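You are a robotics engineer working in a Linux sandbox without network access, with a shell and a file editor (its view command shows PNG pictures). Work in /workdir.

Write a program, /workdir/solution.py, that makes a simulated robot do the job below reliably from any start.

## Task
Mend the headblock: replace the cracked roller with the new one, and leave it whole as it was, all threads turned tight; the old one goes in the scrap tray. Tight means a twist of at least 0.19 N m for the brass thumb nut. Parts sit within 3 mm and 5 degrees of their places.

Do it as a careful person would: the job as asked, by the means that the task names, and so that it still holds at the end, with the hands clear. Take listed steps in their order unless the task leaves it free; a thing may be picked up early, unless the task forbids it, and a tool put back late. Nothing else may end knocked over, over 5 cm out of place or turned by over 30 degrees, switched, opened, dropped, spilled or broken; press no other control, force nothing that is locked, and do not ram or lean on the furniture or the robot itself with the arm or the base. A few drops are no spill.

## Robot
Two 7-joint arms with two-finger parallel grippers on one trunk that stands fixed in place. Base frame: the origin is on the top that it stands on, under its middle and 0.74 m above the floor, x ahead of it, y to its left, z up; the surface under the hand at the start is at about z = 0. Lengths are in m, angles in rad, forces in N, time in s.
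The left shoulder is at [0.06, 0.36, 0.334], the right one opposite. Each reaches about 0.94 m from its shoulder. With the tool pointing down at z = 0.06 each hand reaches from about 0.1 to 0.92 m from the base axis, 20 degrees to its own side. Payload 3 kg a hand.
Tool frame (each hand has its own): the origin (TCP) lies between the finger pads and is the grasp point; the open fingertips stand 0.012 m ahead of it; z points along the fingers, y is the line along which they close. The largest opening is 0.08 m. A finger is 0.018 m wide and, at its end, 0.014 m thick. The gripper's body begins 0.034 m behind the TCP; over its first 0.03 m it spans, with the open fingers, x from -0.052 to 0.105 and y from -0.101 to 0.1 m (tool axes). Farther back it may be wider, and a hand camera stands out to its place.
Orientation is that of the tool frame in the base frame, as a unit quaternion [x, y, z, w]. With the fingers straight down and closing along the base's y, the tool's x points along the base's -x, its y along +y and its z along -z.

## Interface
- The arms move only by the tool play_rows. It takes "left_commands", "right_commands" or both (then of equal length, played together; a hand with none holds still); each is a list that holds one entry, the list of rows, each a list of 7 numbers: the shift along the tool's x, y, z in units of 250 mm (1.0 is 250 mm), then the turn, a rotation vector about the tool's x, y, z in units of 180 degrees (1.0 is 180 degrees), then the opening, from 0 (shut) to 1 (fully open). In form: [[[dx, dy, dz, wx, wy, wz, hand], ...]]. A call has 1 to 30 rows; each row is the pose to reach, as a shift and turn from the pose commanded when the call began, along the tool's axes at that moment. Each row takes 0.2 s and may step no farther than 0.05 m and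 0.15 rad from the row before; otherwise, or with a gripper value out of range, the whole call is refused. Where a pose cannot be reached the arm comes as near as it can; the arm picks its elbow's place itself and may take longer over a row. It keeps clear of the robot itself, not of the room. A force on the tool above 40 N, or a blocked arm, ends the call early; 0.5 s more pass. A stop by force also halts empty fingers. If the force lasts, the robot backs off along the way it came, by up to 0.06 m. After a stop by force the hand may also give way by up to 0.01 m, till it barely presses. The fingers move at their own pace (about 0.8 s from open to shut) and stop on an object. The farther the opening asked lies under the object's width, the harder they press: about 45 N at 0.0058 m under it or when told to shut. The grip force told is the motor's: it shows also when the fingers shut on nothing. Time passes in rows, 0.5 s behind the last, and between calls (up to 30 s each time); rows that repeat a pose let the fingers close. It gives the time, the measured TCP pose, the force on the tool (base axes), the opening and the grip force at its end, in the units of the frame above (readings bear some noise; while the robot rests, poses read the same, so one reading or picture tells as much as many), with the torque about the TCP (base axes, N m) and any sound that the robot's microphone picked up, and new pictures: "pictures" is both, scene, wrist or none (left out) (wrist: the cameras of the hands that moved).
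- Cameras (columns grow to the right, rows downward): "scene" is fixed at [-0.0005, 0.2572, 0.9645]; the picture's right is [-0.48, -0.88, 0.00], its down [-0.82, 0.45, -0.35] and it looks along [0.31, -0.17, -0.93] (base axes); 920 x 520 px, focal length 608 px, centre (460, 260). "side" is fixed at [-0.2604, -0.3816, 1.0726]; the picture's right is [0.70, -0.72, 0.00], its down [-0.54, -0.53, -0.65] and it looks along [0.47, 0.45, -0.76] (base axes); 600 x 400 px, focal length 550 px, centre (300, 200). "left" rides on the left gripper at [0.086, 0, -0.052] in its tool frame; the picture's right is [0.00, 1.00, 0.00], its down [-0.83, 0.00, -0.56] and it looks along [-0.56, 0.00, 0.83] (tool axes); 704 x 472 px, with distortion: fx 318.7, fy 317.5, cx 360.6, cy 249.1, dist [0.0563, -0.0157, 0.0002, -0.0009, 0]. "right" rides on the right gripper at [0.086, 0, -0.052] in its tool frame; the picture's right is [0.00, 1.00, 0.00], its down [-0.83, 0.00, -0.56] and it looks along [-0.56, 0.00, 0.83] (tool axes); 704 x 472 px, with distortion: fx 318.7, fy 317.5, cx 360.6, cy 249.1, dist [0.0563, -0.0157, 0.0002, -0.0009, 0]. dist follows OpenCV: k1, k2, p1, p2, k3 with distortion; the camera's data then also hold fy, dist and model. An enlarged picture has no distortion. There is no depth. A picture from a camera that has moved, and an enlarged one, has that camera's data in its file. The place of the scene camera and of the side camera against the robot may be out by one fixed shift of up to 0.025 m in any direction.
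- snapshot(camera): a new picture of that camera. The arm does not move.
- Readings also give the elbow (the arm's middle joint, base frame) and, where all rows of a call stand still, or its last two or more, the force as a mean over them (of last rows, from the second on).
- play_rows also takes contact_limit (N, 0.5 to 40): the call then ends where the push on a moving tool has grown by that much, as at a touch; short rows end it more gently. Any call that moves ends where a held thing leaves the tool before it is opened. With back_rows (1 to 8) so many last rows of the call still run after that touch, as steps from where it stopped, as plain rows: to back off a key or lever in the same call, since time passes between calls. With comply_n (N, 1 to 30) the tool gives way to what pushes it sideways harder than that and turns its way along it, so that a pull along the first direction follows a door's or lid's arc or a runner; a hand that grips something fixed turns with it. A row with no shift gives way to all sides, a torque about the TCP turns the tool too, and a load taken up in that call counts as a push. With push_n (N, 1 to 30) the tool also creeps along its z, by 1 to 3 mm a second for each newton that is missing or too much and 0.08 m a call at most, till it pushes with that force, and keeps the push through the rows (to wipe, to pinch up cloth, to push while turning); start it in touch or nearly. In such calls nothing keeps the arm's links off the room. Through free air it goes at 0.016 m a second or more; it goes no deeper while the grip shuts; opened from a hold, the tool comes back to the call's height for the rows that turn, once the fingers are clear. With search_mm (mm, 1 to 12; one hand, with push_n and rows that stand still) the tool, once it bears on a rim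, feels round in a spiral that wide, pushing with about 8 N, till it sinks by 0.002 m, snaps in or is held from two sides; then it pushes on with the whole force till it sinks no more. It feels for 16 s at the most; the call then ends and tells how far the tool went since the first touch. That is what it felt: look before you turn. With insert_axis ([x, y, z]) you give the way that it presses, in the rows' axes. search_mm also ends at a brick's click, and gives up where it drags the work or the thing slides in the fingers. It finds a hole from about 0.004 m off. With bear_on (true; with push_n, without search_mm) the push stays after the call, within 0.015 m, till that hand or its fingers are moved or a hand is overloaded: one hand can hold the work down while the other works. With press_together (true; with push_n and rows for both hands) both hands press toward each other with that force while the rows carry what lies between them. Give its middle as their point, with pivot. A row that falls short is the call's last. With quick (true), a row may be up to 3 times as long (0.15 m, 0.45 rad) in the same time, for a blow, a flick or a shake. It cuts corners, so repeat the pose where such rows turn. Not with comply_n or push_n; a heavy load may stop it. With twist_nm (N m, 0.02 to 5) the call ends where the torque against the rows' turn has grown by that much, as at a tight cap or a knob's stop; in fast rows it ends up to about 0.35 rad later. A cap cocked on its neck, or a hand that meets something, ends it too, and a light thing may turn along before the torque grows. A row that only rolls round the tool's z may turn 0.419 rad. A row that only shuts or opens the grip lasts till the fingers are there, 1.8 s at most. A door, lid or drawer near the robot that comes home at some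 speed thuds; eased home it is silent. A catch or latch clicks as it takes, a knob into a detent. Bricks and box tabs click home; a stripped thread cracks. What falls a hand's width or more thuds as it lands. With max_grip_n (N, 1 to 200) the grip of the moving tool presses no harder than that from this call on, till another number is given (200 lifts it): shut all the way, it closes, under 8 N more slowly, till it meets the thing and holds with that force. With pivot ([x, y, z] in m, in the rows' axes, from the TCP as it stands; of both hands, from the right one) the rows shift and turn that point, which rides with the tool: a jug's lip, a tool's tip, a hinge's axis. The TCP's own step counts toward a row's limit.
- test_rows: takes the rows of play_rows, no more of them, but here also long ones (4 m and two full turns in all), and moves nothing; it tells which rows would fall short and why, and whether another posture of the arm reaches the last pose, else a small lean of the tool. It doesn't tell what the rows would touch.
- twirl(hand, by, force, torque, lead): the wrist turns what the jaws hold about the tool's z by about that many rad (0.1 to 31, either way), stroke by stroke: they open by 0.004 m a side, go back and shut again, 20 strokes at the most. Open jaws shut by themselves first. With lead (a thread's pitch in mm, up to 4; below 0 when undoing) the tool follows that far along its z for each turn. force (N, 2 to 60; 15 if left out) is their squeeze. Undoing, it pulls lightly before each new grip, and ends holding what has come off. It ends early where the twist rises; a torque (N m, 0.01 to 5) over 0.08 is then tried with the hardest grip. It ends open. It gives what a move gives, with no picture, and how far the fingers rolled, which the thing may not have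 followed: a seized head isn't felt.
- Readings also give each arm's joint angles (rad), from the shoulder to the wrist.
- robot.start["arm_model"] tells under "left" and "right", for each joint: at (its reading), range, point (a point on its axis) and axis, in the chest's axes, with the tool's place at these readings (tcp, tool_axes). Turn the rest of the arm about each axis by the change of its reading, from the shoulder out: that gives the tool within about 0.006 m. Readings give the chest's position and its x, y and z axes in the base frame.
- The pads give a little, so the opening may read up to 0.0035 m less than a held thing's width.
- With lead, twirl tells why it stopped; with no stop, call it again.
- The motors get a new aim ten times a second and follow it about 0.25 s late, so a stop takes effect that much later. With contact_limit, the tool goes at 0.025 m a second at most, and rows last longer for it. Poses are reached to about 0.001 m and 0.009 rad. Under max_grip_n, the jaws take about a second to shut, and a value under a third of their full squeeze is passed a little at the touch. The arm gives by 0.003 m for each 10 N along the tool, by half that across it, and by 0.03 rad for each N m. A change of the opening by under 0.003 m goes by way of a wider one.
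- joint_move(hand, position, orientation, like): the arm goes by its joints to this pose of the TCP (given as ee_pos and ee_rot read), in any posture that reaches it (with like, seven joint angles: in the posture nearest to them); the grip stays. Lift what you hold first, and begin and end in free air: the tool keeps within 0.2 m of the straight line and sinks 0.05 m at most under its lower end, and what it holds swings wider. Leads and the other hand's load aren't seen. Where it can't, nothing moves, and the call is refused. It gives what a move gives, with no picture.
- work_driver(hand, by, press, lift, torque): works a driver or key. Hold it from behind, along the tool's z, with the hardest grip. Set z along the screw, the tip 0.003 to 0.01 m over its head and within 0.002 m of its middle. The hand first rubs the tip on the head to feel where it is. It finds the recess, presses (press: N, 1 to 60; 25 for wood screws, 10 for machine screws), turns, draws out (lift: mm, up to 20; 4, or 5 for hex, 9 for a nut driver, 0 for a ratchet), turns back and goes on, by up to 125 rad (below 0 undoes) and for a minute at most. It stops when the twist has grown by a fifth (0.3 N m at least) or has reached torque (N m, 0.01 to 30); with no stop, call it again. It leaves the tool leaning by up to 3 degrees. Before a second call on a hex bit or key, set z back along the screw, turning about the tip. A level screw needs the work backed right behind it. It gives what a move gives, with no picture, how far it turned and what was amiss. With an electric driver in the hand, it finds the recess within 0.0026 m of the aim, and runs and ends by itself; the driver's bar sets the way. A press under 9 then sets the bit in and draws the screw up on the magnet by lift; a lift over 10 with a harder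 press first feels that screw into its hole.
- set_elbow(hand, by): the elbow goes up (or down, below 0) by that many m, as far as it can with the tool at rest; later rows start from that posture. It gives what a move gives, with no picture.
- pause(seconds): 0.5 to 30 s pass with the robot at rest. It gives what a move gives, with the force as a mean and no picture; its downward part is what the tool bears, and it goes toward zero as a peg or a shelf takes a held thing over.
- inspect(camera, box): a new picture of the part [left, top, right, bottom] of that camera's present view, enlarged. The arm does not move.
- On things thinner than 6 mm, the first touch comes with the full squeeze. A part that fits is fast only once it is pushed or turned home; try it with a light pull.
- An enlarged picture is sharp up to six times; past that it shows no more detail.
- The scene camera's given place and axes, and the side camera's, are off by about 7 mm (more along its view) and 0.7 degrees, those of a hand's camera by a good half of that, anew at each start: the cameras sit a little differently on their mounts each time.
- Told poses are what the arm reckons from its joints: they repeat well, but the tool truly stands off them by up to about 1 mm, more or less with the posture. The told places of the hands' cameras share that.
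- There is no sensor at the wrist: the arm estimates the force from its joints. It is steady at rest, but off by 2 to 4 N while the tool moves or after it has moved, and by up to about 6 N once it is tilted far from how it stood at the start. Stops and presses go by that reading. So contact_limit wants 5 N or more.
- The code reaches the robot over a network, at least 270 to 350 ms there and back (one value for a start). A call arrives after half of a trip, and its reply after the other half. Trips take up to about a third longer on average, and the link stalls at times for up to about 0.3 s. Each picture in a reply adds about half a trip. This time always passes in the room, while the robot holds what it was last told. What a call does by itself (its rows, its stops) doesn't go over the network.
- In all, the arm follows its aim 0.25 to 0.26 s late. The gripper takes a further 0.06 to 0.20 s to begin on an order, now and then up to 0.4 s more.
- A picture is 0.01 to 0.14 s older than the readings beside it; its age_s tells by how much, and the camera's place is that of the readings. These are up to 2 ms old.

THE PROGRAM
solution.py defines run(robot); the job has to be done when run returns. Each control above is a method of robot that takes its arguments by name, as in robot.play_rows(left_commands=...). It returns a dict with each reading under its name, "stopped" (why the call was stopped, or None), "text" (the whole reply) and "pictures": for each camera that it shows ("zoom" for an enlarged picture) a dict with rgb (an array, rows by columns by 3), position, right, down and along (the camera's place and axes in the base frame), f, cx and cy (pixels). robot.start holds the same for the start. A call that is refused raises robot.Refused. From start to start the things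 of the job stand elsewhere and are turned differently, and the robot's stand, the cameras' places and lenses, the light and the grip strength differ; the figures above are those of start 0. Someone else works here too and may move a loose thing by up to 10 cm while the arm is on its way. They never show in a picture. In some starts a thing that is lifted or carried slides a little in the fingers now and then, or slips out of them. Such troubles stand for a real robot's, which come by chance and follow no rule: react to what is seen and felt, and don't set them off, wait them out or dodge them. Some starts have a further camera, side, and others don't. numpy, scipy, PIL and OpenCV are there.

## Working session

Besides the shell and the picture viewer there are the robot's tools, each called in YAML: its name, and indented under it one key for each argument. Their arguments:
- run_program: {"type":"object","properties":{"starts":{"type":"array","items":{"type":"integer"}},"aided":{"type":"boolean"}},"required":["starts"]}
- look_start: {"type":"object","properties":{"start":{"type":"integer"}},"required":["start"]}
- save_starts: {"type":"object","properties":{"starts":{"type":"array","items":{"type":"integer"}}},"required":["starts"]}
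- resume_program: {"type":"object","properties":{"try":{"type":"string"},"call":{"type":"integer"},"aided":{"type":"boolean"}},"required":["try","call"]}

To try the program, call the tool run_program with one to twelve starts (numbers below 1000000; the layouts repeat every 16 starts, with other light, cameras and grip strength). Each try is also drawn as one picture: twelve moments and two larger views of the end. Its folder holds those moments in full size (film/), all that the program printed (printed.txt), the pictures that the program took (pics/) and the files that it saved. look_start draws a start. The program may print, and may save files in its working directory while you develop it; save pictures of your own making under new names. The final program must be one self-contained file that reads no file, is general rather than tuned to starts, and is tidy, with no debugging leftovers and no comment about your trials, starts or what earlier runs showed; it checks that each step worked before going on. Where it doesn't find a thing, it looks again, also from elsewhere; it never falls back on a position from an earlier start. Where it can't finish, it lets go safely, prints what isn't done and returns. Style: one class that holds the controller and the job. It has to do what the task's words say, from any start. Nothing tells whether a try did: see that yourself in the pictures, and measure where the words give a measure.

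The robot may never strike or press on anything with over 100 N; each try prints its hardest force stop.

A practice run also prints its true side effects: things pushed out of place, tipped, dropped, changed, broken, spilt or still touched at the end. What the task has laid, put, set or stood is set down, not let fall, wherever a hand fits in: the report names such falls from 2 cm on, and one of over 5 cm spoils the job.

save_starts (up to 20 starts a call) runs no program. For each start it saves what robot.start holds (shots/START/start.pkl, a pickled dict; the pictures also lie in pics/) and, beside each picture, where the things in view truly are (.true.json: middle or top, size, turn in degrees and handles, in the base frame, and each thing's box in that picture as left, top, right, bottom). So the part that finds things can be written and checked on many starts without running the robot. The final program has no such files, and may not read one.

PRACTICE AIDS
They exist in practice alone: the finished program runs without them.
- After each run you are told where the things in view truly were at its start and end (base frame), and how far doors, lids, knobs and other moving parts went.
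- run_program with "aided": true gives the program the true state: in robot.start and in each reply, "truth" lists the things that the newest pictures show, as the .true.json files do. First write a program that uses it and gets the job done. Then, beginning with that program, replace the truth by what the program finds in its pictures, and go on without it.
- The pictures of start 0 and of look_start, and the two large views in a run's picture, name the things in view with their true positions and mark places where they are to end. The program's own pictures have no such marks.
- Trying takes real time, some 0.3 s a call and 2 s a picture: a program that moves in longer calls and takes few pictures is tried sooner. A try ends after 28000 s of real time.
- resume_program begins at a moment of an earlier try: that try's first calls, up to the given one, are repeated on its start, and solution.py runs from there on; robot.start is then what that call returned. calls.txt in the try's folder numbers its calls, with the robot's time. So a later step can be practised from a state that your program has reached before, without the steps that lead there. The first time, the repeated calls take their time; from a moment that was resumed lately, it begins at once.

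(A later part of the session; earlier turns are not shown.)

run_program:
  starts: [222,223,224,225,226,227,228,229]

```text
start 222: the program ran to its end; ended at 1154 s after 534 calls; force stops 0; side effects: none; picture: runs/048_start222/film.png
truly, at the start (base frame, m): headblock middle [0.267, 0.136, 0.035], turned -106.0 degrees; new roller middle [0.295, 0.352, 0.014], turned -165.0 degrees; head cover middle [0.267, 0.136, 0.053], turned -106.0 degrees; brass thumb nut middle [0.288, 0.211, 0.065], turned -106.0 degrees; brass thumb nut middle [0.245, 0.061, 0.065], turned -106.0 degrees; cracked roller middle [0.245, 0.105, 0.034], turned -106.0 degrees; scrap tray top [0.291, -0.128, 0.004], turned -57.0 degrees; headblock leaflet middle [0.532, 0.141, 0.133], turned -99.0 degrees; green tile block middle [0.56, 0.46, 0.048], turned 89.0 degrees; green tour shirt middle [0.343, 0.591, 0.032], its own corners (two of the hem, then the upper outer ends) [[0.264, 0.587, 0.001], [0.336, 0.595, 0.001], [0.392, 0.493, 0.001], [0.288, 0.668, 0.001]], the middle of its top edge [0.427, 0.569, 0.005], 20% lying open; step one key middle [0.443, 0.789, 0.123], slid to -0.0 (shut 0.0, open 0.003); step two key middle [0.485, 0.789, 0.123], slid to -0.0 (shut 0.0, open 0.003); step three key middle [0.527, 0.789, 0.123], slid to -0.0 (shut 0.0, open 0.003); step four key middle [0.569, 0.789, 0.123], slid to -0.0 (shut 0.0, open 0.003); green spares tray middle [0.319, 0.383, 0.006], turned -96.0 degrees; fifth c synthesiser key middle [0.275, 0.795, 0.124], turned to -0.0 degrees (shut 0.0, open 4.0)
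truly, at the end (base frame, m): headblock middle [0.268, 0.136, 0.035], turned -106.0 degrees; new roller middle [0.247, 0.105, 0.034], turned 171.0 degrees; head cover middle [0.268, 0.137, 0.052], turned -105.0 degrees; brass thumb nut middle [0.289, 0.211, 0.065], turned -177.0 degrees; brass thumb nut middle [0.247, 0.061, 0.065], turned -100.0 degrees; cracked roller middle [0.293, -0.128, 0.014], turned -55.0 degrees; scrap tray top [0.291, -0.127, 0.004], turned -58.0 degrees; scrap tray middle [0.291, -0.127, 0.014], turned -58.0 degrees; red tour shirt middle [0.337, -0.369, 0.032], its own corners (two of the hem, then the upper outer ends) [[0.416, -0.365, 0.001], [0.344, -0.373, 0.001], [0.288, -0.271, 0.001], [0.392, -0.446, 0.001]], the middle of its top edge [0.253, -0.347, 0.005], 20% lying open; headblock leaflet middle [0.532, 0.141, 0.133], turned -99.0 degrees; red pedal lead middle [0.305, -0.491, -0.009]; yellow pedal lead middle [0.305, -0.507, -0.009]; green pedal lead middle [0.305, -0.523, -0.009]; green tile block middle [0.56, 0.46, 0.048], turned 89.0 degrees; step four key middle [0.569, 0.789, 0.123], slid to -0.0 (shut 0.0, open 0.003)
truly, parts that move: step one key slides from 0 (shut) to 3 (open) mm: -0 at the start, -0 to -0 on the way, -0 at the end; step two key slides from 0 (shut) to 3 (open) mm: -0 at the start, -0 to -0 on the way, -0 at the end; step three key slides from 0 (shut) to 3 (open) mm: -0 at the start, -0 to -0 on the way, -0 at the end; step four key slides from 0 (shut) to 3 (open) mm: -0 at the start, -0 to -0 on the way, -0 at the end; fifth c synthesiser key turns from 0 (shut) to 4 (open) degrees: -0 at the start, -0 to -0 on the way, -0 at the end; fourth b synthesiser key turns from 0 (shut) to 4 (open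) degrees: -0 at the start, -0 to -0 on the way, -0 at the end; fourth a synthesiser key turns from 0 (shut) to 4 (open) degrees: -0 at the start, -0 to -0 on the way, -0 at the end; fourth g synthesiser key turns from 0 (shut) to 4 (open) degrees: -0 at the start, -0 to -0 on the way, -0 at the end
do up the first nut: the fingers meet something beside the nut.
The headblock is mended.

start 223: the program ran to its end; ended at 847 s after 314 calls; force stops 0; side effects: none; picture: runs/048_start223/film.png
truly, at the start (base frame, m): headblock middle [0.213, 0.116, 0.035], turned -76.0 degrees; new roller middle [0.332, 0.354, 0.01], turned 139.0 degrees; head cover middle [0.213, 0.116, 0.053], turned -76.0 degrees; brass thumb nut middle [0.194, 0.192, 0.065], turned -76.0 degrees; brass thumb nut middle [0.231, 0.04, 0.065], turned -76.0 degrees; cracked roller middle [0.209, 0.078, 0.034], turned -76.0 degrees; scrap tray top [0.274, -0.143, 0.004], turned -77.0 degrees; headblock leaflet middle [0.498, 0.123, 0.133], turned -98.0 degrees; green tile block middle [0.51, 0.46, 0.048], turned 89.0 degrees; green tour shirt middle [0.293, 0.591, 0.032], its own corners (two of the hem, then the upper outer ends) [[0.214, 0.587, 0.001], [0.286, 0.595, 0.001], [0.342, 0.493, 0.001], [0.238, 0.668, 0.001]], the middle of its top edge [0.377, 0.569, 0.005], 20% lying open; step two key middle [0.435, 0.789, 0.123], slid to -0.0 (shut 0.0, open 0.003); step one key middle [0.393, 0.789, 0.123], slid to -0.0 (shut 0.0, open 0.003); step three key middle [0.477, 0.789, 0.123], slid to -0.0 (shut 0.0, open 0.003); step four key middle [0.519, 0.789, 0.123], slid to -0.0 (shut 0.0, open 0.003); step five key middle [0.561, 0.789, 0.123], slid to -0.0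 (shut 0.0, open 0.003); step six key middle [0.603, 0.789, 0.123], slid to -0.0 (shut 0.0, open 0.003)
truly, at the end (base frame, m): headblock middle [0.213, 0.114, 0.035], turned -77.0 degrees; new roller middle [0.209, 0.076, 0.034], turned -144.0 degrees; head cover middle [0.213, 0.113, 0.052], turned -77.0 degrees; brass thumb nut middle [0.195, 0.19, 0.065], turned -22.0 degrees; brass thumb nut middle [0.231, 0.038, 0.065], turned -150.0 degrees; cracked roller middle [0.289, -0.138, 0.014], turned -55.0 degrees; scrap tray top [0.274, -0.143, 0.004], turned -76.0 degrees; scrap tray middle [0.274, -0.143, 0.014], turned -76.0 degrees; red tour shirt middle [0.287, -0.369, 0.032], its own corners (two of the hem, then the upper outer ends) [[0.366, -0.365, 0.001], [0.294, -0.373, 0.001], [0.238, -0.271, 0.001], [0.342, -0.446, 0.001]], the middle of its top edge [0.203, -0.347, 0.005], 20% lying open; headblock leaflet middle [0.498, 0.123, 0.133], turned -98.0 degrees; red pedal lead middle [0.255, -0.491, -0.009]; yellow pedal lead middle [0.255, -0.507, -0.009]; green pedal lead middle [0.255, -0.523, -0.009]; blue pedal lead middle [0.255, -0.54, -0.009]; green tile block middle [0.51, 0.46, 0.048], turned 89.0 degrees; step five key middle [0.561, 0.789, 0.123], slid to -0.0 (shut 0.0, open 0.003)
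truly, parts that move: step two key slides from 0 (shut) to 3 (open) mm: -0 at the start, -0 to -0 on the way, -0 at the end; step one key slides from 0 (shut) to 3 (open) mm: -0 at the start, -0 to -0 on the way, -0 at the end; step three key slides from 0 (shut) to 3 (open) mm: -0 at the start, -0 to -0 on the way, -0 at the end; step four key slides from 0 (shut) to 3 (open) mm: -0 at the start, -0 to -0 on the way, -0 at the end; step five key slides from 0 (shut) to 3 (open) mm: -0 at the start, -0 to -0 on the way, -0 at the end; step six key slides from 0 (shut) to 3 (open) mm: -0 at the start, -0 to -0 on the way, -0 at the end
The headblock is mended.

start 224: the program ran to its end; ended at 851 s after 316 calls; force stops 0; side effects: none; picture: runs/048_start224/film.png
truly, at the start (base frame, m): headblock middle [0.311, 0.155, 0.035], turned -96.0 degrees; new roller middle [0.209, 0.159, 0.01], turned -91.0 degrees; head cover middle [0.311, 0.155, 0.053], turned -96.0 degrees; brass thumb nut middle [0.319, 0.233, 0.065], turned -96.0 degrees; brass thumb nut middle [0.303, 0.078, 0.065], turned -96.0 degrees; cracked roller middle [0.296, 0.121, 0.034], turned -96.0 degrees; scrap tray top [0.183, -0.045, 0.004], turned -176.0 degrees; green tile block middle [0.51, 0.46, 0.048], turned 89.0 degrees; headblock leaflet middle [0.501, 0.133, 0.133], turned -88.0 degrees; green tour shirt middle [0.293, 0.591, 0.032], its own corners (two of the hem, then the upper outer ends) [[0.214, 0.587, 0.001], [0.286, 0.595, 0.001], [0.342, 0.493, 0.001], [0.238, 0.668, 0.001]], the middle of its top edge [0.377, 0.569, 0.005], 20% lying open; step three key middle [0.477, 0.789, 0.123], slid to -0.0 (shut 0.0, open 0.003); step four key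 middle [0.519, 0.789, 0.123], slid to -0.0 (shut 0.0, open 0.003); step five key middle [0.561, 0.789, 0.123], slid to -0.0 (shut 0.0, open 0.003); step six key middle [0.603, 0.789, 0.123], slid to -0.0 (shut 0.0, open 0.003); step seven key middle [0.645, 0.789, 0.123], slid to -0.0 (shut 0.0, open 0.003); green spares tray middle [0.22, 0.361, 0.006], turned -78.0 degrees
truly, at the end (base frame, m): headblock middle [0.312, 0.155, 0.035], turned -96.0 degrees; new roller middle [0.296, 0.121, 0.034], turned -126.0 degrees; head cover middle [0.312, 0.156, 0.052], turned -96.0 degrees; brass thumb nut middle [0.32, 0.233, 0.065], turned -177.0 degrees; brass thumb nut middle [0.304, 0.078, 0.065], turned -67.0 degrees; cracked roller middle [0.183, -0.042, 0.014], turned 65.0 degrees; scrap tray top [0.183, -0.045, 0.004], turned -176.0 degrees; scrap tray middle [0.183, -0.045, 0.014], turned -176.0 degrees; headblock leaflet middle [0.501, 0.133, 0.133], turned -88.0 degrees; red tour shirt middle [0.287, -0.369, 0.032], its own corners (two of the hem, then the upper outer ends) [[0.366, -0.365, 0.001], [0.294, -0.373, 0.001], [0.238, -0.271, 0.001], [0.342, -0.446, 0.001]], the middle of its top edge [0.203, -0.347, 0.005], 20% lying open; green spares tray middle [0.22, 0.361, 0.006], turned -78.0 degrees; green tile block middle [0.51, 0.46, 0.048], turned 89.0 degrees; step five key middle [0.561, 0.789, 0.123], slid to -0.0 (shut 0.0, open 0.003); step six key middle [0.603, 0.789, 0.123], slid to -0.0 (shut 0.0, open 0.003)
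truly, parts that move: step three key slides from 0 (shut) to 3 (open) mm: -0 at the start, -0 to -0 on the way, -0 at the end; step four key slides from 0 (shut) to 3 (open) mm: -0 at the start, -0 to -0 on the way, -0 at the end; step five key slides from 0 (shut) to 3 (open) mm: -0 at the start, -0 to -0 on the way, -0 at the end; step six key slides from 0 (shut) to 3 (open) mm: -0 at the start, -0 to -0 on the way, -0 at the end; step seven key slides from 0 (shut) to 3 (open) mm: -0 at the start, -0 to -0 on the way, -0 at the end
The headblock is mended.

start 225: the program ran to its end; ended at 842 s after 312 calls; force stops 0; side effects: none; picture: runs/048_start225/film.png
truly, at the start (base frame, m): headblock middle [0.308, 0.093, 0.035], turned -122.0 degrees; new roller middle [0.303, 0.262, 0.01], turned -50.0 degrees; head cover middle [0.308, 0.093, 0.053], turned -122.0 degrees; brass thumb nut middle [0.35, 0.159, 0.065], turned -122.0 degrees; brass thumb nut middle [0.267, 0.027, 0.065], turned -122.0 degrees; cracked roller middle [0.279, 0.069, 0.034], turned -122.0 degrees; scrap tray top [0.308, -0.149, 0.004], turned -90.0 degrees; green tile block middle [0.56, 0.46, 0.048], turned 89.0 degrees; headblock leaflet middle [0.544, 0.193, 0.133], turned -97.0 degrees; green spares tray middle [0.304, 0.376, 0.006], turned -94.0 degrees; green tour shirt middle [0.343, 0.591, 0.032], its own corners (two of the hem, then the upper outer ends) [[0.264, 0.587, 0.001], [0.336, 0.595, 0.001], [0.392, 0.493, 0.001], [0.288, 0.668, 0.001]], the middle of its top edge [0.427, 0.569, 0.005], 20% lying open; scrap tray middle [0.308, -0.149, 0.014], turned -90.0 degrees; red tour shirt middle [0.337, -0.369, 0.032], its own corners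 (two of the hem, then the upper outer ends) [[0.416, -0.365, 0.001], [0.344, -0.373, 0.001], [0.288, -0.271, 0.001], [0.392, -0.446, 0.001]], the middle of its top edge [0.253, -0.347, 0.005], 20% lying open
truly, at the end (base frame, m): headblock middle [0.305, 0.092, 0.035], turned -123.0 degrees; new roller middle [0.276, 0.068, 0.034], turned -18.0 degrees; head cover middle [0.306, 0.092, 0.052], turned -122.0 degrees; brass thumb nut middle [0.347, 0.157, 0.065], turned -126.0 degrees; brass thumb nut middle [0.263, 0.026, 0.065], turned 17.0 degrees; cracked roller middle [0.308, -0.149, 0.014], turned 155.0 degrees; scrap tray top [0.308, -0.149, 0.004], turned -90.0 degrees; scrap tray middle [0.308, -0.149, 0.014], turned -90.0 degrees; red tour shirt middle [0.337, -0.369, 0.032], its own corners (two of the hem, then the upper outer ends) [[0.416, -0.365, 0.001], [0.344, -0.373, 0.001], [0.288, -0.271, 0.001], [0.392, -0.446, 0.001]], the middle of its top edge [0.253, -0.347, 0.005], 20% lying open; red pedal lead middle [0.305, -0.491, -0.009]; yellow pedal lead middle [0.305, -0.507, -0.009]; green pedal lead middle [0.305, -0.523, -0.009]; headblock leaflet middle [0.544, 0.193, 0.133], turned -97.0 degrees; blue pedal lead middle [0.305, -0.54, -0.009]; green tile block middle [0.56, 0.46, 0.048], turned 89.0 degrees
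The headblock is mended.

start 226: the program ran to its end; ended at 857 s after 338 calls; force stops 0; side effects: none; picture: runs/048_start226/film.png
truly, at the start (base frame, m): headblock middle [0.366, 0.168, 0.035], turned -88.0 degrees; new roller middle [0.256, 0.208, 0.01], turned -175.0 degrees; head cover middle [0.366, 0.168, 0.053], turned -88.0 degrees; brass thumb nut middle [0.363, 0.246, 0.065], turned -88.0 degrees; brass thumb nut middle [0.369, 0.09, 0.065], turned -88.0 degrees; cracked roller middle [0.356, 0.131, 0.034], turned -88.0 degrees; scrap tray top [0.288, -0.103, 0.004], turned 72.0 degrees; headblock leaflet middle [0.538, 0.107, 0.133], turned -90.0 degrees; green tile block middle [0.56, 0.46, 0.048], turned 89.0 degrees; green tour shirt middle [0.343, 0.591, 0.032], its own corners (two of the hem, then the upper outer ends) [[0.264, 0.587, 0.001], [0.336, 0.595, 0.001], [0.392, 0.493, 0.001], [0.288, 0.668, 0.001]], the middle of its top edge [0.427, 0.569, 0.005], 20% lying open; green spares tray middle [0.296, 0.38, 0.006], turned -82.0 degrees; step one key middle [0.443, 0.789, 0.123], slid to -0.0 (shut 0.0, open 0.003); step two key middle [0.485, 0.789, 0.123], slid to -0.0 (shut 0.0, open 0.003); scrap tray middle [0.288, -0.103, 0.014], turned 72.0 degrees; step three key middle [0.527, 0.789, 0.123], slid to -0.0 (shut 0.0, open 0.003); step four key middle [0.569, 0.789, 0.123], slid to -0.0 (shut 0.0, open 0.003)
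truly, at the end (base frame, m): headblock middle [0.367, 0.168, 0.035], turned -88.0 degrees; new roller middle [0.356, 0.132, 0.034], turned 150.0 degrees; head cover middle [0.367, 0.169, 0.052], turned -87.0 degrees; brass thumb nut middle [0.364, 0.246, 0.065], turned 23.0 degrees; brass thumb nut middle [0.37, 0.091, 0.065], turned -24.0 degrees; cracked roller middle [0.288, -0.102, 0.014], turned -116.0 degrees; scrap tray top [0.288, -0.103, 0.004], turned 72.0 degrees; scrap tray middle [0.288, -0.103, 0.014], turned 72.0 degrees; red tour shirt middle [0.337, -0.369, 0.032], its own corners (two of the hem, then the upper outer ends) [[0.416, -0.365, 0.001], [0.344, -0.373, 0.001], [0.288, -0.271, 0.001], [0.392, -0.446, 0.001]], the middle of its top edge [0.253, -0.347, 0.005], 20% lying open; headblock leaflet middle [0.538, 0.107, 0.133], turned -90.0 degrees; red pedal lead middle [0.305, -0.491, -0.009]; green tile block middle [0.56, 0.46, 0.048], turned 89.0 degrees; yellow pedal lead middle [0.305, -0.507, -0.009]; step four key middle [0.569, 0.789, 0.123], slid to -0.0 (shut 0.0, open 0.003)
truly, parts that move: step one key slides from 0 (shut) to 3 (open) mm: -0 at the start, -0 to -0 on the way, -0 at the end; step two key slides from 0 (shut) to 3 (open) mm: -0 at the start, -0 to -0 on the way, -0 at the end; step three key slides from 0 (shut) to 3 (open) mm: -0 at the start, -0 to -0 on the way, -0 at the end; step four key slides from 0 (shut) to 3 (open) mm: -0 at the start, -0 to -0 on the way, -0 at the end
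The headblock is mended.

start 227: the program ran to its end; ended at 1013 s after 497 calls; force stops 2, the hardest at 40 N; side effects: none; picture: runs/048_start227/film.png
truly, at the start (base frame, m): headblock middle [0.236, 0.025, 0.035], turned -87.0 degrees; new roller middle [0.066, 0.143, 0.01], turned 16.0 degrees; head cover middle [0.236, 0.025, 0.053], turned -87.0 degrees; brass thumb nut middle [0.232, 0.103, 0.065], turned -87.0 degrees; brass thumb nut middle [0.241, -0.053, 0.065], turned -87.0 degrees; cracked roller middle [0.226, -0.012, 0.034], turned -87.0 degrees; scrap tray top [0.236, -0.183, 0.004], turned -84.0 degrees; headblock leaflet middle [0.482, -0.008, 0.133], turned -79.0 degrees; green tile block middle [0.56, 0.36, 0.048], turned 89.0 degrees; red tour shirt middle [0.337, -0.469, 0.032], its own corners (two of the hem, then the upper outer ends) [[0.416, -0.465, 0.001], [0.344, -0.473, 0.001], [0.288, -0.371, 0.001], [0.392, -0.546, 0.001]], the middle of its top edge [0.253, -0.447, 0.005], 20% lying open; scrap tray middle [0.236, -0.183, 0.014], turned -84.0 degrees; green tour shirt middle [0.343, 0.491, 0.032], its own corners (two of the hem, then the upper outer ends) [[0.264, 0.487, 0.001], [0.336, 0.495, 0.001], [0.392, 0.393, 0.001], [0.288, 0.568, 0.001]], the middle of its top edge [0.427, 0.469, 0.005], 20% lying open; step five key middle [0.611, 0.689, 0.123], slid to -0.0 (shut 0.0, open 0.003)
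truly, at the end (base frame, m): headblock middle [0.237, 0.023, 0.035], turned -86.0 degrees; new roller middle [0.228, -0.014, 0.034], turned 26.0 degrees; head cover middle [0.48, 0.33, 0.006], turned -90.0 degrees; brass thumb nut middle [0.34, -0.15, 0.007], turned -113.0 degrees; brass thumb nut middle [0.361, -0.249, 0.007], turned -128.0 degrees; cracked roller middle [0.237, -0.183, 0.014], turned -86.0 degrees; scrap tray top [0.237, -0.184, 0.004], turned -84.0 degrees; headblock leaflet middle [0.482, -0.008, 0.133], turned -79.0 degrees
truly, parts that move: step five key slides from 0 (shut) to 3 (open) mm: -0 at the start, -0 to -0 on the way, -0 at the end; step six key slides from 0 (shut) to 3 (open) mm: -0 at the start, -0 to -0 on the way, -0 at the end; step seven key slides from 0 (shut) to 3 (open) mm: -0 at the start, -0 to -0 on the way, -0 at the end; step eight key slides from 0 (shut) to 3 (open) mm: -0 at the start, -0 to -0 on the way, -0 at the end; step four key slides from 0 (shut) to 3 (open) mm: -0 at the start, -0 to -0 on the way, -0 at the end; step three key slides from 0 (shut) to 3 (open) mm: -0 at the start, -0 to -0 on the way, -0 at the end; step two key slides from 0 (shut) to 3 (open) mm: -0 at the start, -0 to -0 on the way, -0 at the end; step one key slides from 0 (shut) to 3 (open) mm: -0 at the start, -0 to -0 on the way, -0 at the end
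take off the first nut: the nut slipped out of the fingers.
take off the first nut: the nut does not lie as it seemed to.
take off the first nut: the nut does not lie as it seemed to.
take off the cover: the arm met something.
put the cover on: the arm finds no way to the cover.
put the cover on: the arm finds no way to the cover.
put the cover on: the arm finds no way to the cover.
put the cover on: the arm finds no way to the cover.
put the cover on: the arm finds no way to the cover.
put the cover on: the arm finds no way to the cover.
put the cover on: the arm finds no way to the cover.
put the cover on: the arm finds no way to the cover.
Not done: put the cover on; do up the first nut; do up the second nut; see that the cracked roller is still in the tray

start 228: the program ran to its end; ended at 929 s after 372 calls; force stops 0; side effects: none; picture: runs/048_start228/film.png
truly, at the start (base frame, m): headblock middle [0.337, -0.009, 0.035], turned -89.0 degrees; new roller middle [0.235, 0.133, 0.01], turned -106.0 degrees; head cover middle [0.337, -0.009, 0.053], turned -89.0 degrees; brass thumb nut middle [0.337, 0.069, 0.065], turned -89.0 degrees; brass thumb nut middle [0.338, -0.087, 0.065], turned -89.0 degrees; cracked roller middle [0.326, -0.045, 0.034], turned -89.0 degrees; scrap tray top [0.147, -0.086, 0.004], turned -61.0 degrees; green tile block middle [0.56, 0.36, 0.048], turned 89.0 degrees; headblock leaflet middle [0.543, -0.045, 0.133], turned -86.0 degrees; green spares tray middle [0.326, 0.262, 0.006], turned -107.0 degrees; red tour shirt middle [0.337, -0.469, 0.032], its own corners (two of the hem, then the upper outer ends) [[0.416, -0.465, 0.001], [0.344, -0.473, 0.001], [0.288, -0.371, 0.001], [0.392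, -0.546, 0.001]], the middle of its top edge [0.253, -0.447, 0.005], 20% lying open; step four key middle [0.569, 0.689, 0.123], slid to -0.0 (shut 0.0, open 0.003); step five key middle [0.611, 0.689, 0.123], slid to -0.0 (shut 0.0, open 0.003); step three key middle [0.527, 0.689, 0.123], slid to -0.0 (shut 0.0, open 0.003); step six key middle [0.653, 0.689, 0.123], slid to -0.0 (shut 0.0, open 0.003)
truly, at the end (base frame, m): headblock middle [0.337, -0.008, 0.035], turned -91.0 degrees; new roller middle [0.325, -0.044, 0.034], turned -143.0 degrees; head cover middle [0.338, -0.007, 0.052], turned -90.0 degrees; brass thumb nut middle [0.338, 0.07, 0.065], turned -13.0 degrees; brass thumb nut middle [0.337, -0.086, 0.065], turned 98.0 degrees; cracked roller middle [0.148, -0.086, 0.014], turned 109.0 degrees; scrap tray top [0.147, -0.086, 0.004], turned -61.0 degrees; scrap tray middle [0.147, -0.086, 0.014], turned -61.0 degrees; green spares tray middle [0.326, 0.262, 0.006], turned -107.0 degrees; headblock leaflet middle [0.543, -0.045, 0.133], turned -86.0 degrees
truly, parts that move: step four key slides from 0 (shut) to 3 (open) mm: -0 at the start, -0 to -0 on the way, -0 at the end; step five key slides from 0 (shut) to 3 (open) mm: -0 at the start, -0 to -0 on the way, -0 at the end; step three key slides from 0 (shut) to 3 (open) mm: -0 at the start, -0 to -0 on the way, -0 at the end; step six key slides from 0 (shut) to 3 (open) mm: -0 at the start, -0 to -0 on the way, -0 at the end; step two key slides from 0 (shut) to 3 (open) mm: -0 at the start, -0 to -0 on the way, -0 at the end; step seven key slides from 0 (shut) to 3 (open) mm: -0 at the start, -0 to -0 on the way, -0 at the end; step one key slides from 0 (shut) to 3 (open) mm: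 -0 at the start, -0 to -0 on the way, -0 at the end
put the cover on: the seat of the cover does not show.
The headblock is mended.

start 229: the program ran to its end; ended at 837 s after 302 calls; force stops 0; side effects: none; picture: runs/048_start229/film.png
truly, at the start (base frame, m): headblock middle [0.216, 0.125, 0.035], turned -92.0 degrees; new roller middle [0.229, 0.34, 0.014], turned 18.0 degrees; head cover middle [0.216, 0.125, 0.053], turned -92.0 degrees; brass thumb nut middle [0.219, 0.203, 0.065], turned -92.0 degrees; brass thumb nut middle [0.214, 0.047, 0.065], turned -92.0 degrees; cracked roller middle [0.204, 0.089, 0.034], turned -92.0 degrees; scrap tray top [0.229, -0.089, 0.004], turned -65.0 degrees; headblock leaflet middle [0.463, 0.12, 0.133], turned -84.0 degrees; green tour shirt middle [0.343, 0.591, 0.032], its own corners (two of the hem, then the upper outer ends) [[0.264, 0.587, 0.001], [0.336, 0.595, 0.001], [0.392, 0.493, 0.001], [0.288, 0.668, 0.001]], the middle of its top edge [0.427, 0.569, 0.005], 20% lying open; step one key middle [0.443, 0.789, 0.123], slid to -0.0 (shut 0.0, open 0.003); step two key middle [0.485, 0.789, 0.123], slid to -0.0 (shut 0.0, open 0.003); green tile block middle [0.56, 0.46, 0.048], turned 89.0 degrees; step three key middle [0.527, 0.789, 0.123], slid to -0.0 (shut 0.0, open 0.003); step four key middle [0.569, 0.789, 0.123], slid to -0.0 (shut 0.0, open 0.003); fourth g synthesiser key middle [0.204, 0.781, 0.123], turned to -0.0 degrees (shut 0.0, open 4.0); step five key middle [0.611, 0.789, 0.123], slid to -0.0 (shut 0.0, open 0.003)
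truly, at the end (base frame, m): headblock middle [0.217, 0.122, 0.035], turned -91.0 degrees; new roller middle [0.205, 0.087, 0.034], turned -19.0 degrees; head cover middle [0.217, 0.122, 0.052], turned -91.0 degrees; brass thumb nut middle [0.219, 0.2, 0.065], turned -57.0 degrees; brass thumb nut middle [0.215, 0.044, 0.065], turned -79.0 degrees; cracked roller middle [0.229, -0.087, 0.014], turned 5.0 degrees; scrap tray top [0.229, -0.089, 0.004], turned -65.0 degrees; scrap tray middle [0.229, -0.089, 0.014], turned -65.0 degrees; headblock leaflet middle [0.463, 0.12, 0.133], turned -84.0 degrees; red tour shirt middle [0.337, -0.369, 0.032], its own corners (two of the hem, then the upper outer ends) [[0.416, -0.365, 0.001], [0.344, -0.373, 0.001], [0.288, -0.271, 0.001], [0.392, -0.446, 0.001]], the middle of its top edge [0.253, -0.347, 0.005], 20% lying open; green tile block middle [0.56, 0.46, 0.048], turned 89.0 degrees; red pedal lead middle [0.305, -0.491, -0.009]; step four key middle [0.569, 0.789, 0.123], slid to -0.0 (shut 0.0, open 0.003)
truly, parts that move: step one key slides from 0 (shut) to 3 (open) mm: -0 at the start, -0 to -0 on the way, -0 at the end; step two key slides from 0 (shut) to 3 (open) mm: -0 at the start, -0 to -0 on the way, -0 at the end; step three key slides from 0 (shut) to 3 (open) mm: -0 at the start, -0 to -0 on the way, -0 at the end; step four key slides from 0 (shut) to 3 (open) mm: -0 at the start, -0 to -0 on the way, -0 at the end; fourth g synthesiser key turns from 0 (shut) to 4 (open) degrees: -0 at the start, -0 to -0 on the way, -0 at the end; step five key slides from 0 (shut) to 3 (open) mm: -0 at the start, -0 to -0 on the way, -0 at the end
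The headblock is mended.
```

```bash
cd /workdir; grep -v sight runs/048_start227/log.txt | grep -v -E " (regrip|turn|proud|shut) " | cut -c1-200 | sed -n 1,175p
```

```text
0.0 STEP find the headblock
8.8 look 1 [0.2803 0.05   0.3599]
13.0 look 2 [ 0.3001 -0.1503  0.4198]
16.0 look 3 [0.3001 0.1197 0.4002]
16.0 plan 0 margin 0.082 room 0.127 [0.2351 0.0229 0.21  ] yaw 3 lean 0.00
22.7 look 4 [0.2354 0.0235 0.2095]
22.7 plan 0 margin 0.085 room 0.044 [0.261 0.028 0.125] yaw 3 lean 0.00
25.5 look 5 [0.2609 0.0278 0.1249]
25.5 plan 0 margin 0.078 room 0.080 [0.2369 0.0267 0.15  ] yaw 63 lean 0.00
29.3 look 6 [0.2368 0.0271 0.1508]
29.3 plan 0 margin 0.080 room 0.066 [0.2301 0.0337 0.14  ] yaw 123 lean 0.00
33.1 look 7 [0.2303 0.034  0.1403]
33.1 plan 0 margin 0.069 room 0.044 [0.2108 0.0227 0.125 ] yaw -177 lean 0.00
37.0 look 8 [0.2104 0.0229 0.1247]
37.0 plan 0 margin 0.081 room 0.116 [0.2373 0.0237 0.2   ] yaw -177 lean 0.00
39.5 look 9 [0.2374 0.0233 0.2   ]
39.5 MOUNT [-0.3815 -0.0537  0.0217] [-1.3846 -1.9604  1.7616] [0.8956 0.799  0.7713 0.824  0.9214 0.9076] [0.8936 0.7809 0.753  0.8074 0.9294 0.9042] [0.237  0.0251 0.    ]
39.5 STEP take off the first nut
39.5 plan 11 margin 0.052 room 0.044 [0.2328 0.103  0.0725] yaw -19 lean 0.00
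49.0 look 10 [0.2333 0.1033 0.1924]
50.7 look 11 [0.2324 0.103  0.1125]
50.7 fetch nut q 0.89 [0.2323 0.1032 0.0659] [-0.2651  0.1133  0.8787] 
54.8 lower gap 0.1 off [-0.3 -0.2] [-0.5  0.4  0.2]
178.4 look 12 [0.2321 0.1027 0.0786]
178.4 grip nut q 0.87 [ 0.5948  0.2622  0.1073 -0.0047 -0.6764 -0.0009] w 0.0247 
181.6 look 13 [0.2322 0.1034 0.0834]
181.6 grip nut q 0.89 [ 0.227   0.0679 -0.6267 -0.0045  0.206  -0.0006] w 0.0244 
181.6 away True q 0.87 -> 0.77 [ 0.3024 -0.1038  0.221 ] [-0.6 -1.2 -0.9]
184.1 plan 0 margin 0.040 room 0.015 [ 0.3407 -0.1503  0.0181] yaw -0 lean 0.01
188.8 stop stopped in row 16 (right hand): the held thing left the tool; the commanded pose is now the measured one [ 0.28   -0.009   0.1064] [ 0.334  -0.1345  0.0999] [ 1.7 -0.2 -0.4]
188.8 TROUBLE the nut slipped out of the fingers
190.0 STEP take off the first nut
196.6 look 14 [0.2798 0.0505 0.3602]
200.8 look 15 [ 0.3014 -0.1505  0.42  ]
204.0 look 16 [0.2991 0.1197 0.3993]
204.0 plan 0 margin 0.071 room 0.079 [ 0.2803 -0.0097  0.16  ] yaw 90 lean 0.00
208.0 look 17 [ 0.28   -0.0096  0.1603]
208.0 plan 0 margin 0.071 room 0.077 [ 0.2803 -0.0097  0.16  ] yaw 170 lean 0.00
211.6 look 18 [ 0.2805 -0.0094  0.1595]
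211.6 plan 0 margin 0.071 room 0.080 [ 0.2803 -0.0097  0.16  ] yaw 10 lean 0.00
217.2 look 19 [ 0.2805 -0.0093  0.1603]
217.2 fallen nut [0.3641 0.006  0.0067] tilt 178 
217.2 plan 12 margin 0.111 room -0.012 [0.3641 0.006  0.0142] yaw 3 lean 0.00
223.8 look 20 [0.3644 0.0068 0.1336]
223.8 plan 8 margin 0.118 room -0.013 [0.3641 0.006  0.0261] yaw 1 lean 0.00
230.0 stop stopped in row 14 (right hand): the force on the tool changed by as much as was asked; the commanded pose now lies on the row's line, as far along as the tool got [0.3641 0.0061 0.0263] [0.
230.0 lower gap 0.2 off [-0.   0.1] [-0.8  1.1  0.2]
235.6 plan 12 margin 0.095 room -0.012 [ 0.3351 -0.0018  0.0142] yaw 3 lean 0.00
237.4 look 21 [ 0.3345 -0.0017  0.1328]
241.4 look 22 [0.2808 0.05   0.3592]
245.6 look 23 [ 0.3014 -0.1501  0.42  ]
248.5 look 24 [0.2999 0.1196 0.3995]
248.5 plan 13 margin 0.102 room -0.012 [0.3489 0.0018 0.0145] yaw 26 lean 0.00
253.6 look 25 [0.3481 0.0023 0.1342]
253.6 plan 6 margin 0.109 room -0.002 [0.3476 0.0016 0.0259] yaw -0 lean 0.00
260.2 stop stopped in row 14 (right hand): the force on the tool changed by as much as was asked; the commanded pose now lies on the row's line, as far along as the tool got [0.3479 0.0016 0.0262] [0.
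260.2 lower gap 0.3 off [0.3 0. ] [-0.3  1.9  0.4]
266.1 plan 11 margin 0.082 room -0.012 [ 0.3326 -0.0244  0.0144] yaw -19 lean 0.00
268.1 look 26 [ 0.3329 -0.0254  0.1328]
268.1 plan 6 margin 0.096 room -0.005 [ 0.3363 -0.0145  0.0258] yaw -0 lean 0.00
274.3 stop stopped in row 13 (right hand): the force on the tool changed by as much as was asked; the commanded pose now lies on the row's line, as far along as the tool got [ 0.3367 -0.0149  0.0265] 
274.3 lower gap 0.7 off [ 0.4 -0.4] [-2.1  1.9  1.5]
279.9 plan 11 margin 0.074 room -0.012 [ 0.3363 -0.0445  0.0143] yaw -19 lean 0.00
282.1 look 27 [ 0.3353 -0.0447  0.1332]
282.1 plan 48 margin 0.093 room 0.003 [ 0.3371 -0.0336  0.026 ] yaw 180 lean 0.32
294.4 stop stopped in row 13 (right hand): the force on the tool changed by as much as was asked; the commanded pose now lies on the row's line, as far along as the tool got [ 0.3372 -0.0334  0.0285] 
294.4 lower gap 2.5 off [0.1 0.2] [-2.   1.6  0.4]
300.2 TROUBLE the nut does not lie as it seemed to
301.6 STEP take off the first nut
308.6 look 28 [0.279  0.0507 0.3587]
312.8 look 29 [ 0.2997 -0.1507  0.4208]
316.1 look 30 [0.2999 0.1206 0.3989]
316.1 plan 0 margin 0.066 room 0.057 [ 0.3371 -0.0636  0.16  ] yaw 90 lean 0.00
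320.5 look 31 [ 0.3379 -0.064   0.1596]
320.5 plan 0 margin 0.066 room 0.051 [ 0.3371 -0.0636  0.16  ] yaw 170 lean 0.00
324.1 look 32 [ 0.3376 -0.0632  0.1602]
324.1 plan 0 margin 0.066 room 0.101 [ 0.3371 -0.0636  0.16  ] yaw 10 lean 0.00
329.8 look 33 [ 0.3368 -0.0635  0.1602]
329.8 fallen nut [ 0.3387 -0.0525  0.0066] tilt 180 
329.8 plan 14 margin 0.071 room -0.012 [ 0.3387 -0.0525  0.0141] yaw 48 lean 0.00
336.1 look 34 [ 0.3383 -0.0523  0.1346]
336.1 plan 9 margin 0.079 room -0.000 [ 0.3387 -0.0525  0.0256] yaw 30 lean 0.00
342.5 stop stopped in row 14 (right hand): the force on the tool changed by as much as was asked; the commanded pose now lies on the row's line, as far along as the tool got [ 0.3392 -0.0526  0.0264] 
342.5 lower gap 0.8 off [ 0.5 -0.1] [-2.   1.3  0.2]
348.3 plan 0 margin 0.053 room 0.003 [ 0.3387 -0.0825  0.0152] yaw 161 lean 0.32
353.9 look 35 [ 0.3378 -0.0823  0.1341]
360.9 look 36 [0.28   0.0502 0.3592]
365.1 look 37 [ 0.2999 -0.1502  0.4204]
368.1 look 38 [0.3008 0.12   0.3996]
368.1 plan 13 margin 0.062 room -0.010 [ 0.3373 -0.07    0.0143] yaw 26 lean 0.00
373.7 look 39 [ 0.3378 -0.0704  0.1341]
373.7 plan 7 margin 0.069 room 0.002 [ 0.3374 -0.0718  0.0258] yaw 30 lean 0.00
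379.9 stop stopped in row 14 (right hand): the force on the tool changed by as much as was asked; the commanded pose now lies on the row's line, as far along as the tool got [ 0.3378 -0.0713  0.0264] 
379.9 lower gap 0.6 off [0.4 0.5] [-1.   1.3  1.6]
385.7 plan 0 margin 0.049 room -0.006 [ 0.3374 -0.1018  0.0143] yaw 3 lean 0.00
387.6 look 40 [ 0.3367 -0.1023  0.1331]
387.6 plan 0 margin 0.049 room 0.005 [ 0.3381 -0.0895  0.0155] yaw 161 lean 0.32
393.7 look 41 [ 0.3373 -0.0897  0.1349]
395.9 look 42 [ 0.3419 -0.0897  0.0546]
395.9 fetch nut q 0.85 [ 0.3408 -0.0894  0.004 ] [-0.5937  0.2044 -2.9105] 
395.9 TROUBLE the nut does not lie as it seemed to
398.3 STEP take off the first nut
404.9 look 43 [0.28   0.05   0.3603]
409.1 look 44 [ 0.2997 -0.1499  0.4198]
412.1 look 45 [0.2997 0.1204 0.3998]
412.1 plan 0 margin 0.057 room 0.058 [ 0.3414 -0.0896  0.16  ] yaw 90 lean 0.00
416.5 look 46 [ 0.3414 -0.09    0.159 ]
416.5 plan 0 margin 0.057 room 0.052 [ 0.3414 -0.0896  0.16  ] yaw 170 lean 0.00
420.1 look 47 [ 0.342  -0.0888  0.16  ]
420.1 plan 0 margin 0.057 room 0.102 [ 0.3414 -0.0896  0.16  ] yaw 10 lean 0.00
425.7 look 48 [ 0.3422 -0.0895  0.1601]
425.7 fallen nut [ 0.3403 -0.0893  0.0063] tilt 180 
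425.7 plan 0 margin 0.050 room 0.003 [ 0.3403 -0.0893  0.0151] yaw 161 lean 0.32
436.5 look 49 [ 0.3404 -0.0889  0.1356]
438.5 look 50 [ 0.3406 -0.0893  0.055 ]
438.5 fetch nut q 0.95 [ 0.3408 -0.0895  0.0079] [ 0.5106 -0.1782  1.6317] 
442.6 lower gap 0.2 off [0.9 0.4] [-0.5  0.7  0.2]
449.7 look 51 [ 0.3397 -0.09    0.4505]
449.7 grip nut q 0.95 [-0.0821 -0.65   -0.357  -0.0086 -0.3404 -0.0458] w 0.0242 
466.5 handover left 0.0244 [2.5 4.9 0.3]
473.7 HAND left
477.1 look 52 [0.3603 0.0496 0.3995]
477.1 grip nut q 0.88 [ 1.6833 -0.414  -0.2239  0.0053 -0.6724  0.0011] w 0.0244 
477.1 plan 0 margin 0.145 room 0.016 [ 0.3401 -0.1493  0.0186] yaw 0 lean 0.00
481.0 look 53 [ 0.34   -0.1489  0.0545]
481.0 grip nut q 0.76 [ 1.247  -0.5006  0.5874  0.0022 -0.9221  0.0006] w 0.0244 
485.2 stop stopped in row 10 (left hand): the force on the tool changed by as much as was asked; the commanded pose now lies on the row's line, as far along as the tool got [ 0.3399 -0.1496  0.0138] [
485.2 lower gap -0.8 off [-0.2 -0.3] [0.7 3.  2.2]
493.8 HAND right
496.9 plan 0 margin 0.033 room 0.077 [ 0.3398 -0.1504  0.16  ] yaw 45 lean 0.00
499.5 look 54 [ 0.3397 -0.1507  0.1597]
499.5 plan 0 margin 0.033 room 0.065 [ 0.3398 -0.1504  0.16  ] yaw 125 lean 0.00
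503.1 look 55 [ 0.3398 -0.1501  0.1604]
503.1 plan 0 margin 0.033 room 0.069 [ 0.3398 -0.1504  0.16  ] yaw -35 lean 0.00
508.8 look 56 [ 0.3402 -0.1502  0.1603]
508.8 fallen nut [ 0.3412 -0.1496  0.0063] tilt 1 
508.8 STEP take off the second nut
520.9 HAND left
523.9 plan 0 margin 0.054 room 0.126 [0.2366 0.0247 0.21  ] yaw 3 lean 0.00
526.2 look 57 [0.2365 0.0247 0.2101]
526.2 plan 0 margin 0.056 room 0.044 [0.2581 0.0235 0.125 ] yaw 3 lean 0.00
529.4 look 58 [0.258  0.0237 0.1252]
529.4 plan 0 margin 0.050 room 0.080 [0.233  0.0229 0.15  ] yaw -57 lean 0.00
533.4 look 59 [0.2331 0.023  0.1497]
533.4 plan 0 margin 0.051 room 0.066 [0.2283 0.0177 0.14  ] yaw -117 lean 0.00
537.1 look 60 [0.2288 0.0179 0.1394]
537.1 plan 0 margin 0.041 room 0.044 [0.2113 0.0269 0.125 ] yaw -177 lean 0.00
540.9 look 61 [0.2112 0.0266 0.1256]
540.9 plan 0 margin 0.055 room 0.116 [0.2394 0.0265 0.2   ] yaw -177 lean 0.00
543.4 look 62 [0.2388 0.0265 0.2003]
543.4 MOUNT [ 0.0858  0.4062 -0.0123] [0.3802 3.1072 1.6793] [0.8757 0.8787 0.7426 0.7633 0.922  0.9031] [0.8807 0.8411 0.6918 0.737  0.919  0.9091] [0.2361 0.0246 0.    ]
543.4 plan 2 margin 0.028 room 0.044 [ 0.241  -0.0532  0.0725] yaw 139 lean 0.00
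547.1 look 63 [ 0.2411 -0.0532  0.1922]
548.8 look 64 [ 0.2405 -0.0542  0.1129]
548.8 fetch nut q 0.93 [ 0.2407 -0.0537  0.066 ] [ 0.2889 -0.2315  0.9528] 
552.9 lower gap -0.4 off [-0.2  0.2] [0.2 1.8 1.3]
676.6 look 65 [ 0.2411 -0.0532  0.0784]
676.6 grip nut q 0.97 [ 0.4071  0.1244 -0.124  -0.0005 -0.0281 -0.    ] w 0.0247 
679.3 look 66 [ 0.2408 -0.054   0.0833]
679.3 grip nut q 0.97 [-0.0217 -0.2063 -0.0227 -0.0076  0.2816  0.0005] w 0.0244 
679.3 away True q 0.93 -> 0.78 [ 0.0771 -0.0282  0.1035] [-1.1  1.9 -0.6]
681.8 plan 8 margin 0.041 room 0.023 [ 0.3605 -0.2496  0.018 ] yaw 30 lean -0.00
684.7 look 67 [ 0.3606 -0.2492  0.0533]
684.7 grip nut q 1.00 [ 0.1721 -0.2531 -0.597  -0.0062 -0.1023  0.0003] w 0.0244 
689.0 stop stopped in row 10 (left hand): the force on the tool changed by as much as was asked; the commanded pose now lies on the row's line, as far along as the tool got [ 0.361  -0.2494  0.0146] [
689.0 lower gap 1.2 off [ 0.4 -0.1] [-0.4  3.6  3. ]
691.7 STEP take off the cover
691.7 plan 1 margin 0.050 room 0.009 [0.2356 0.0244 0.061 ] yaw -86 lean 0.00
695.8 look 68 [0.2353 0.0246 0.181 ]
697.7 look 69 [0.2357 0.025  0.1012]
697.7 fetch cover q 0.96 [0.2363 0.0238 0.0526] [ 0.2374 -1.1493  0.1317] 
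701.8 lower gap -0.0 off [ 0.4 -0.5] [-0.2  2.5  1.9]
705.6 plan 65 margin 0.083 room 0.008 [0.48   0.3296 0.018 ] yaw -90 lean -0.00
712.3 stop stopped in row 24 (left hand): the force on the tool passed its limit at 40 N (the readings are from after the stop); the commanded pose is now the measured one [0.4804 0.3305 0.0607] [0.48
712.3 TROUBLE the arm met something
```

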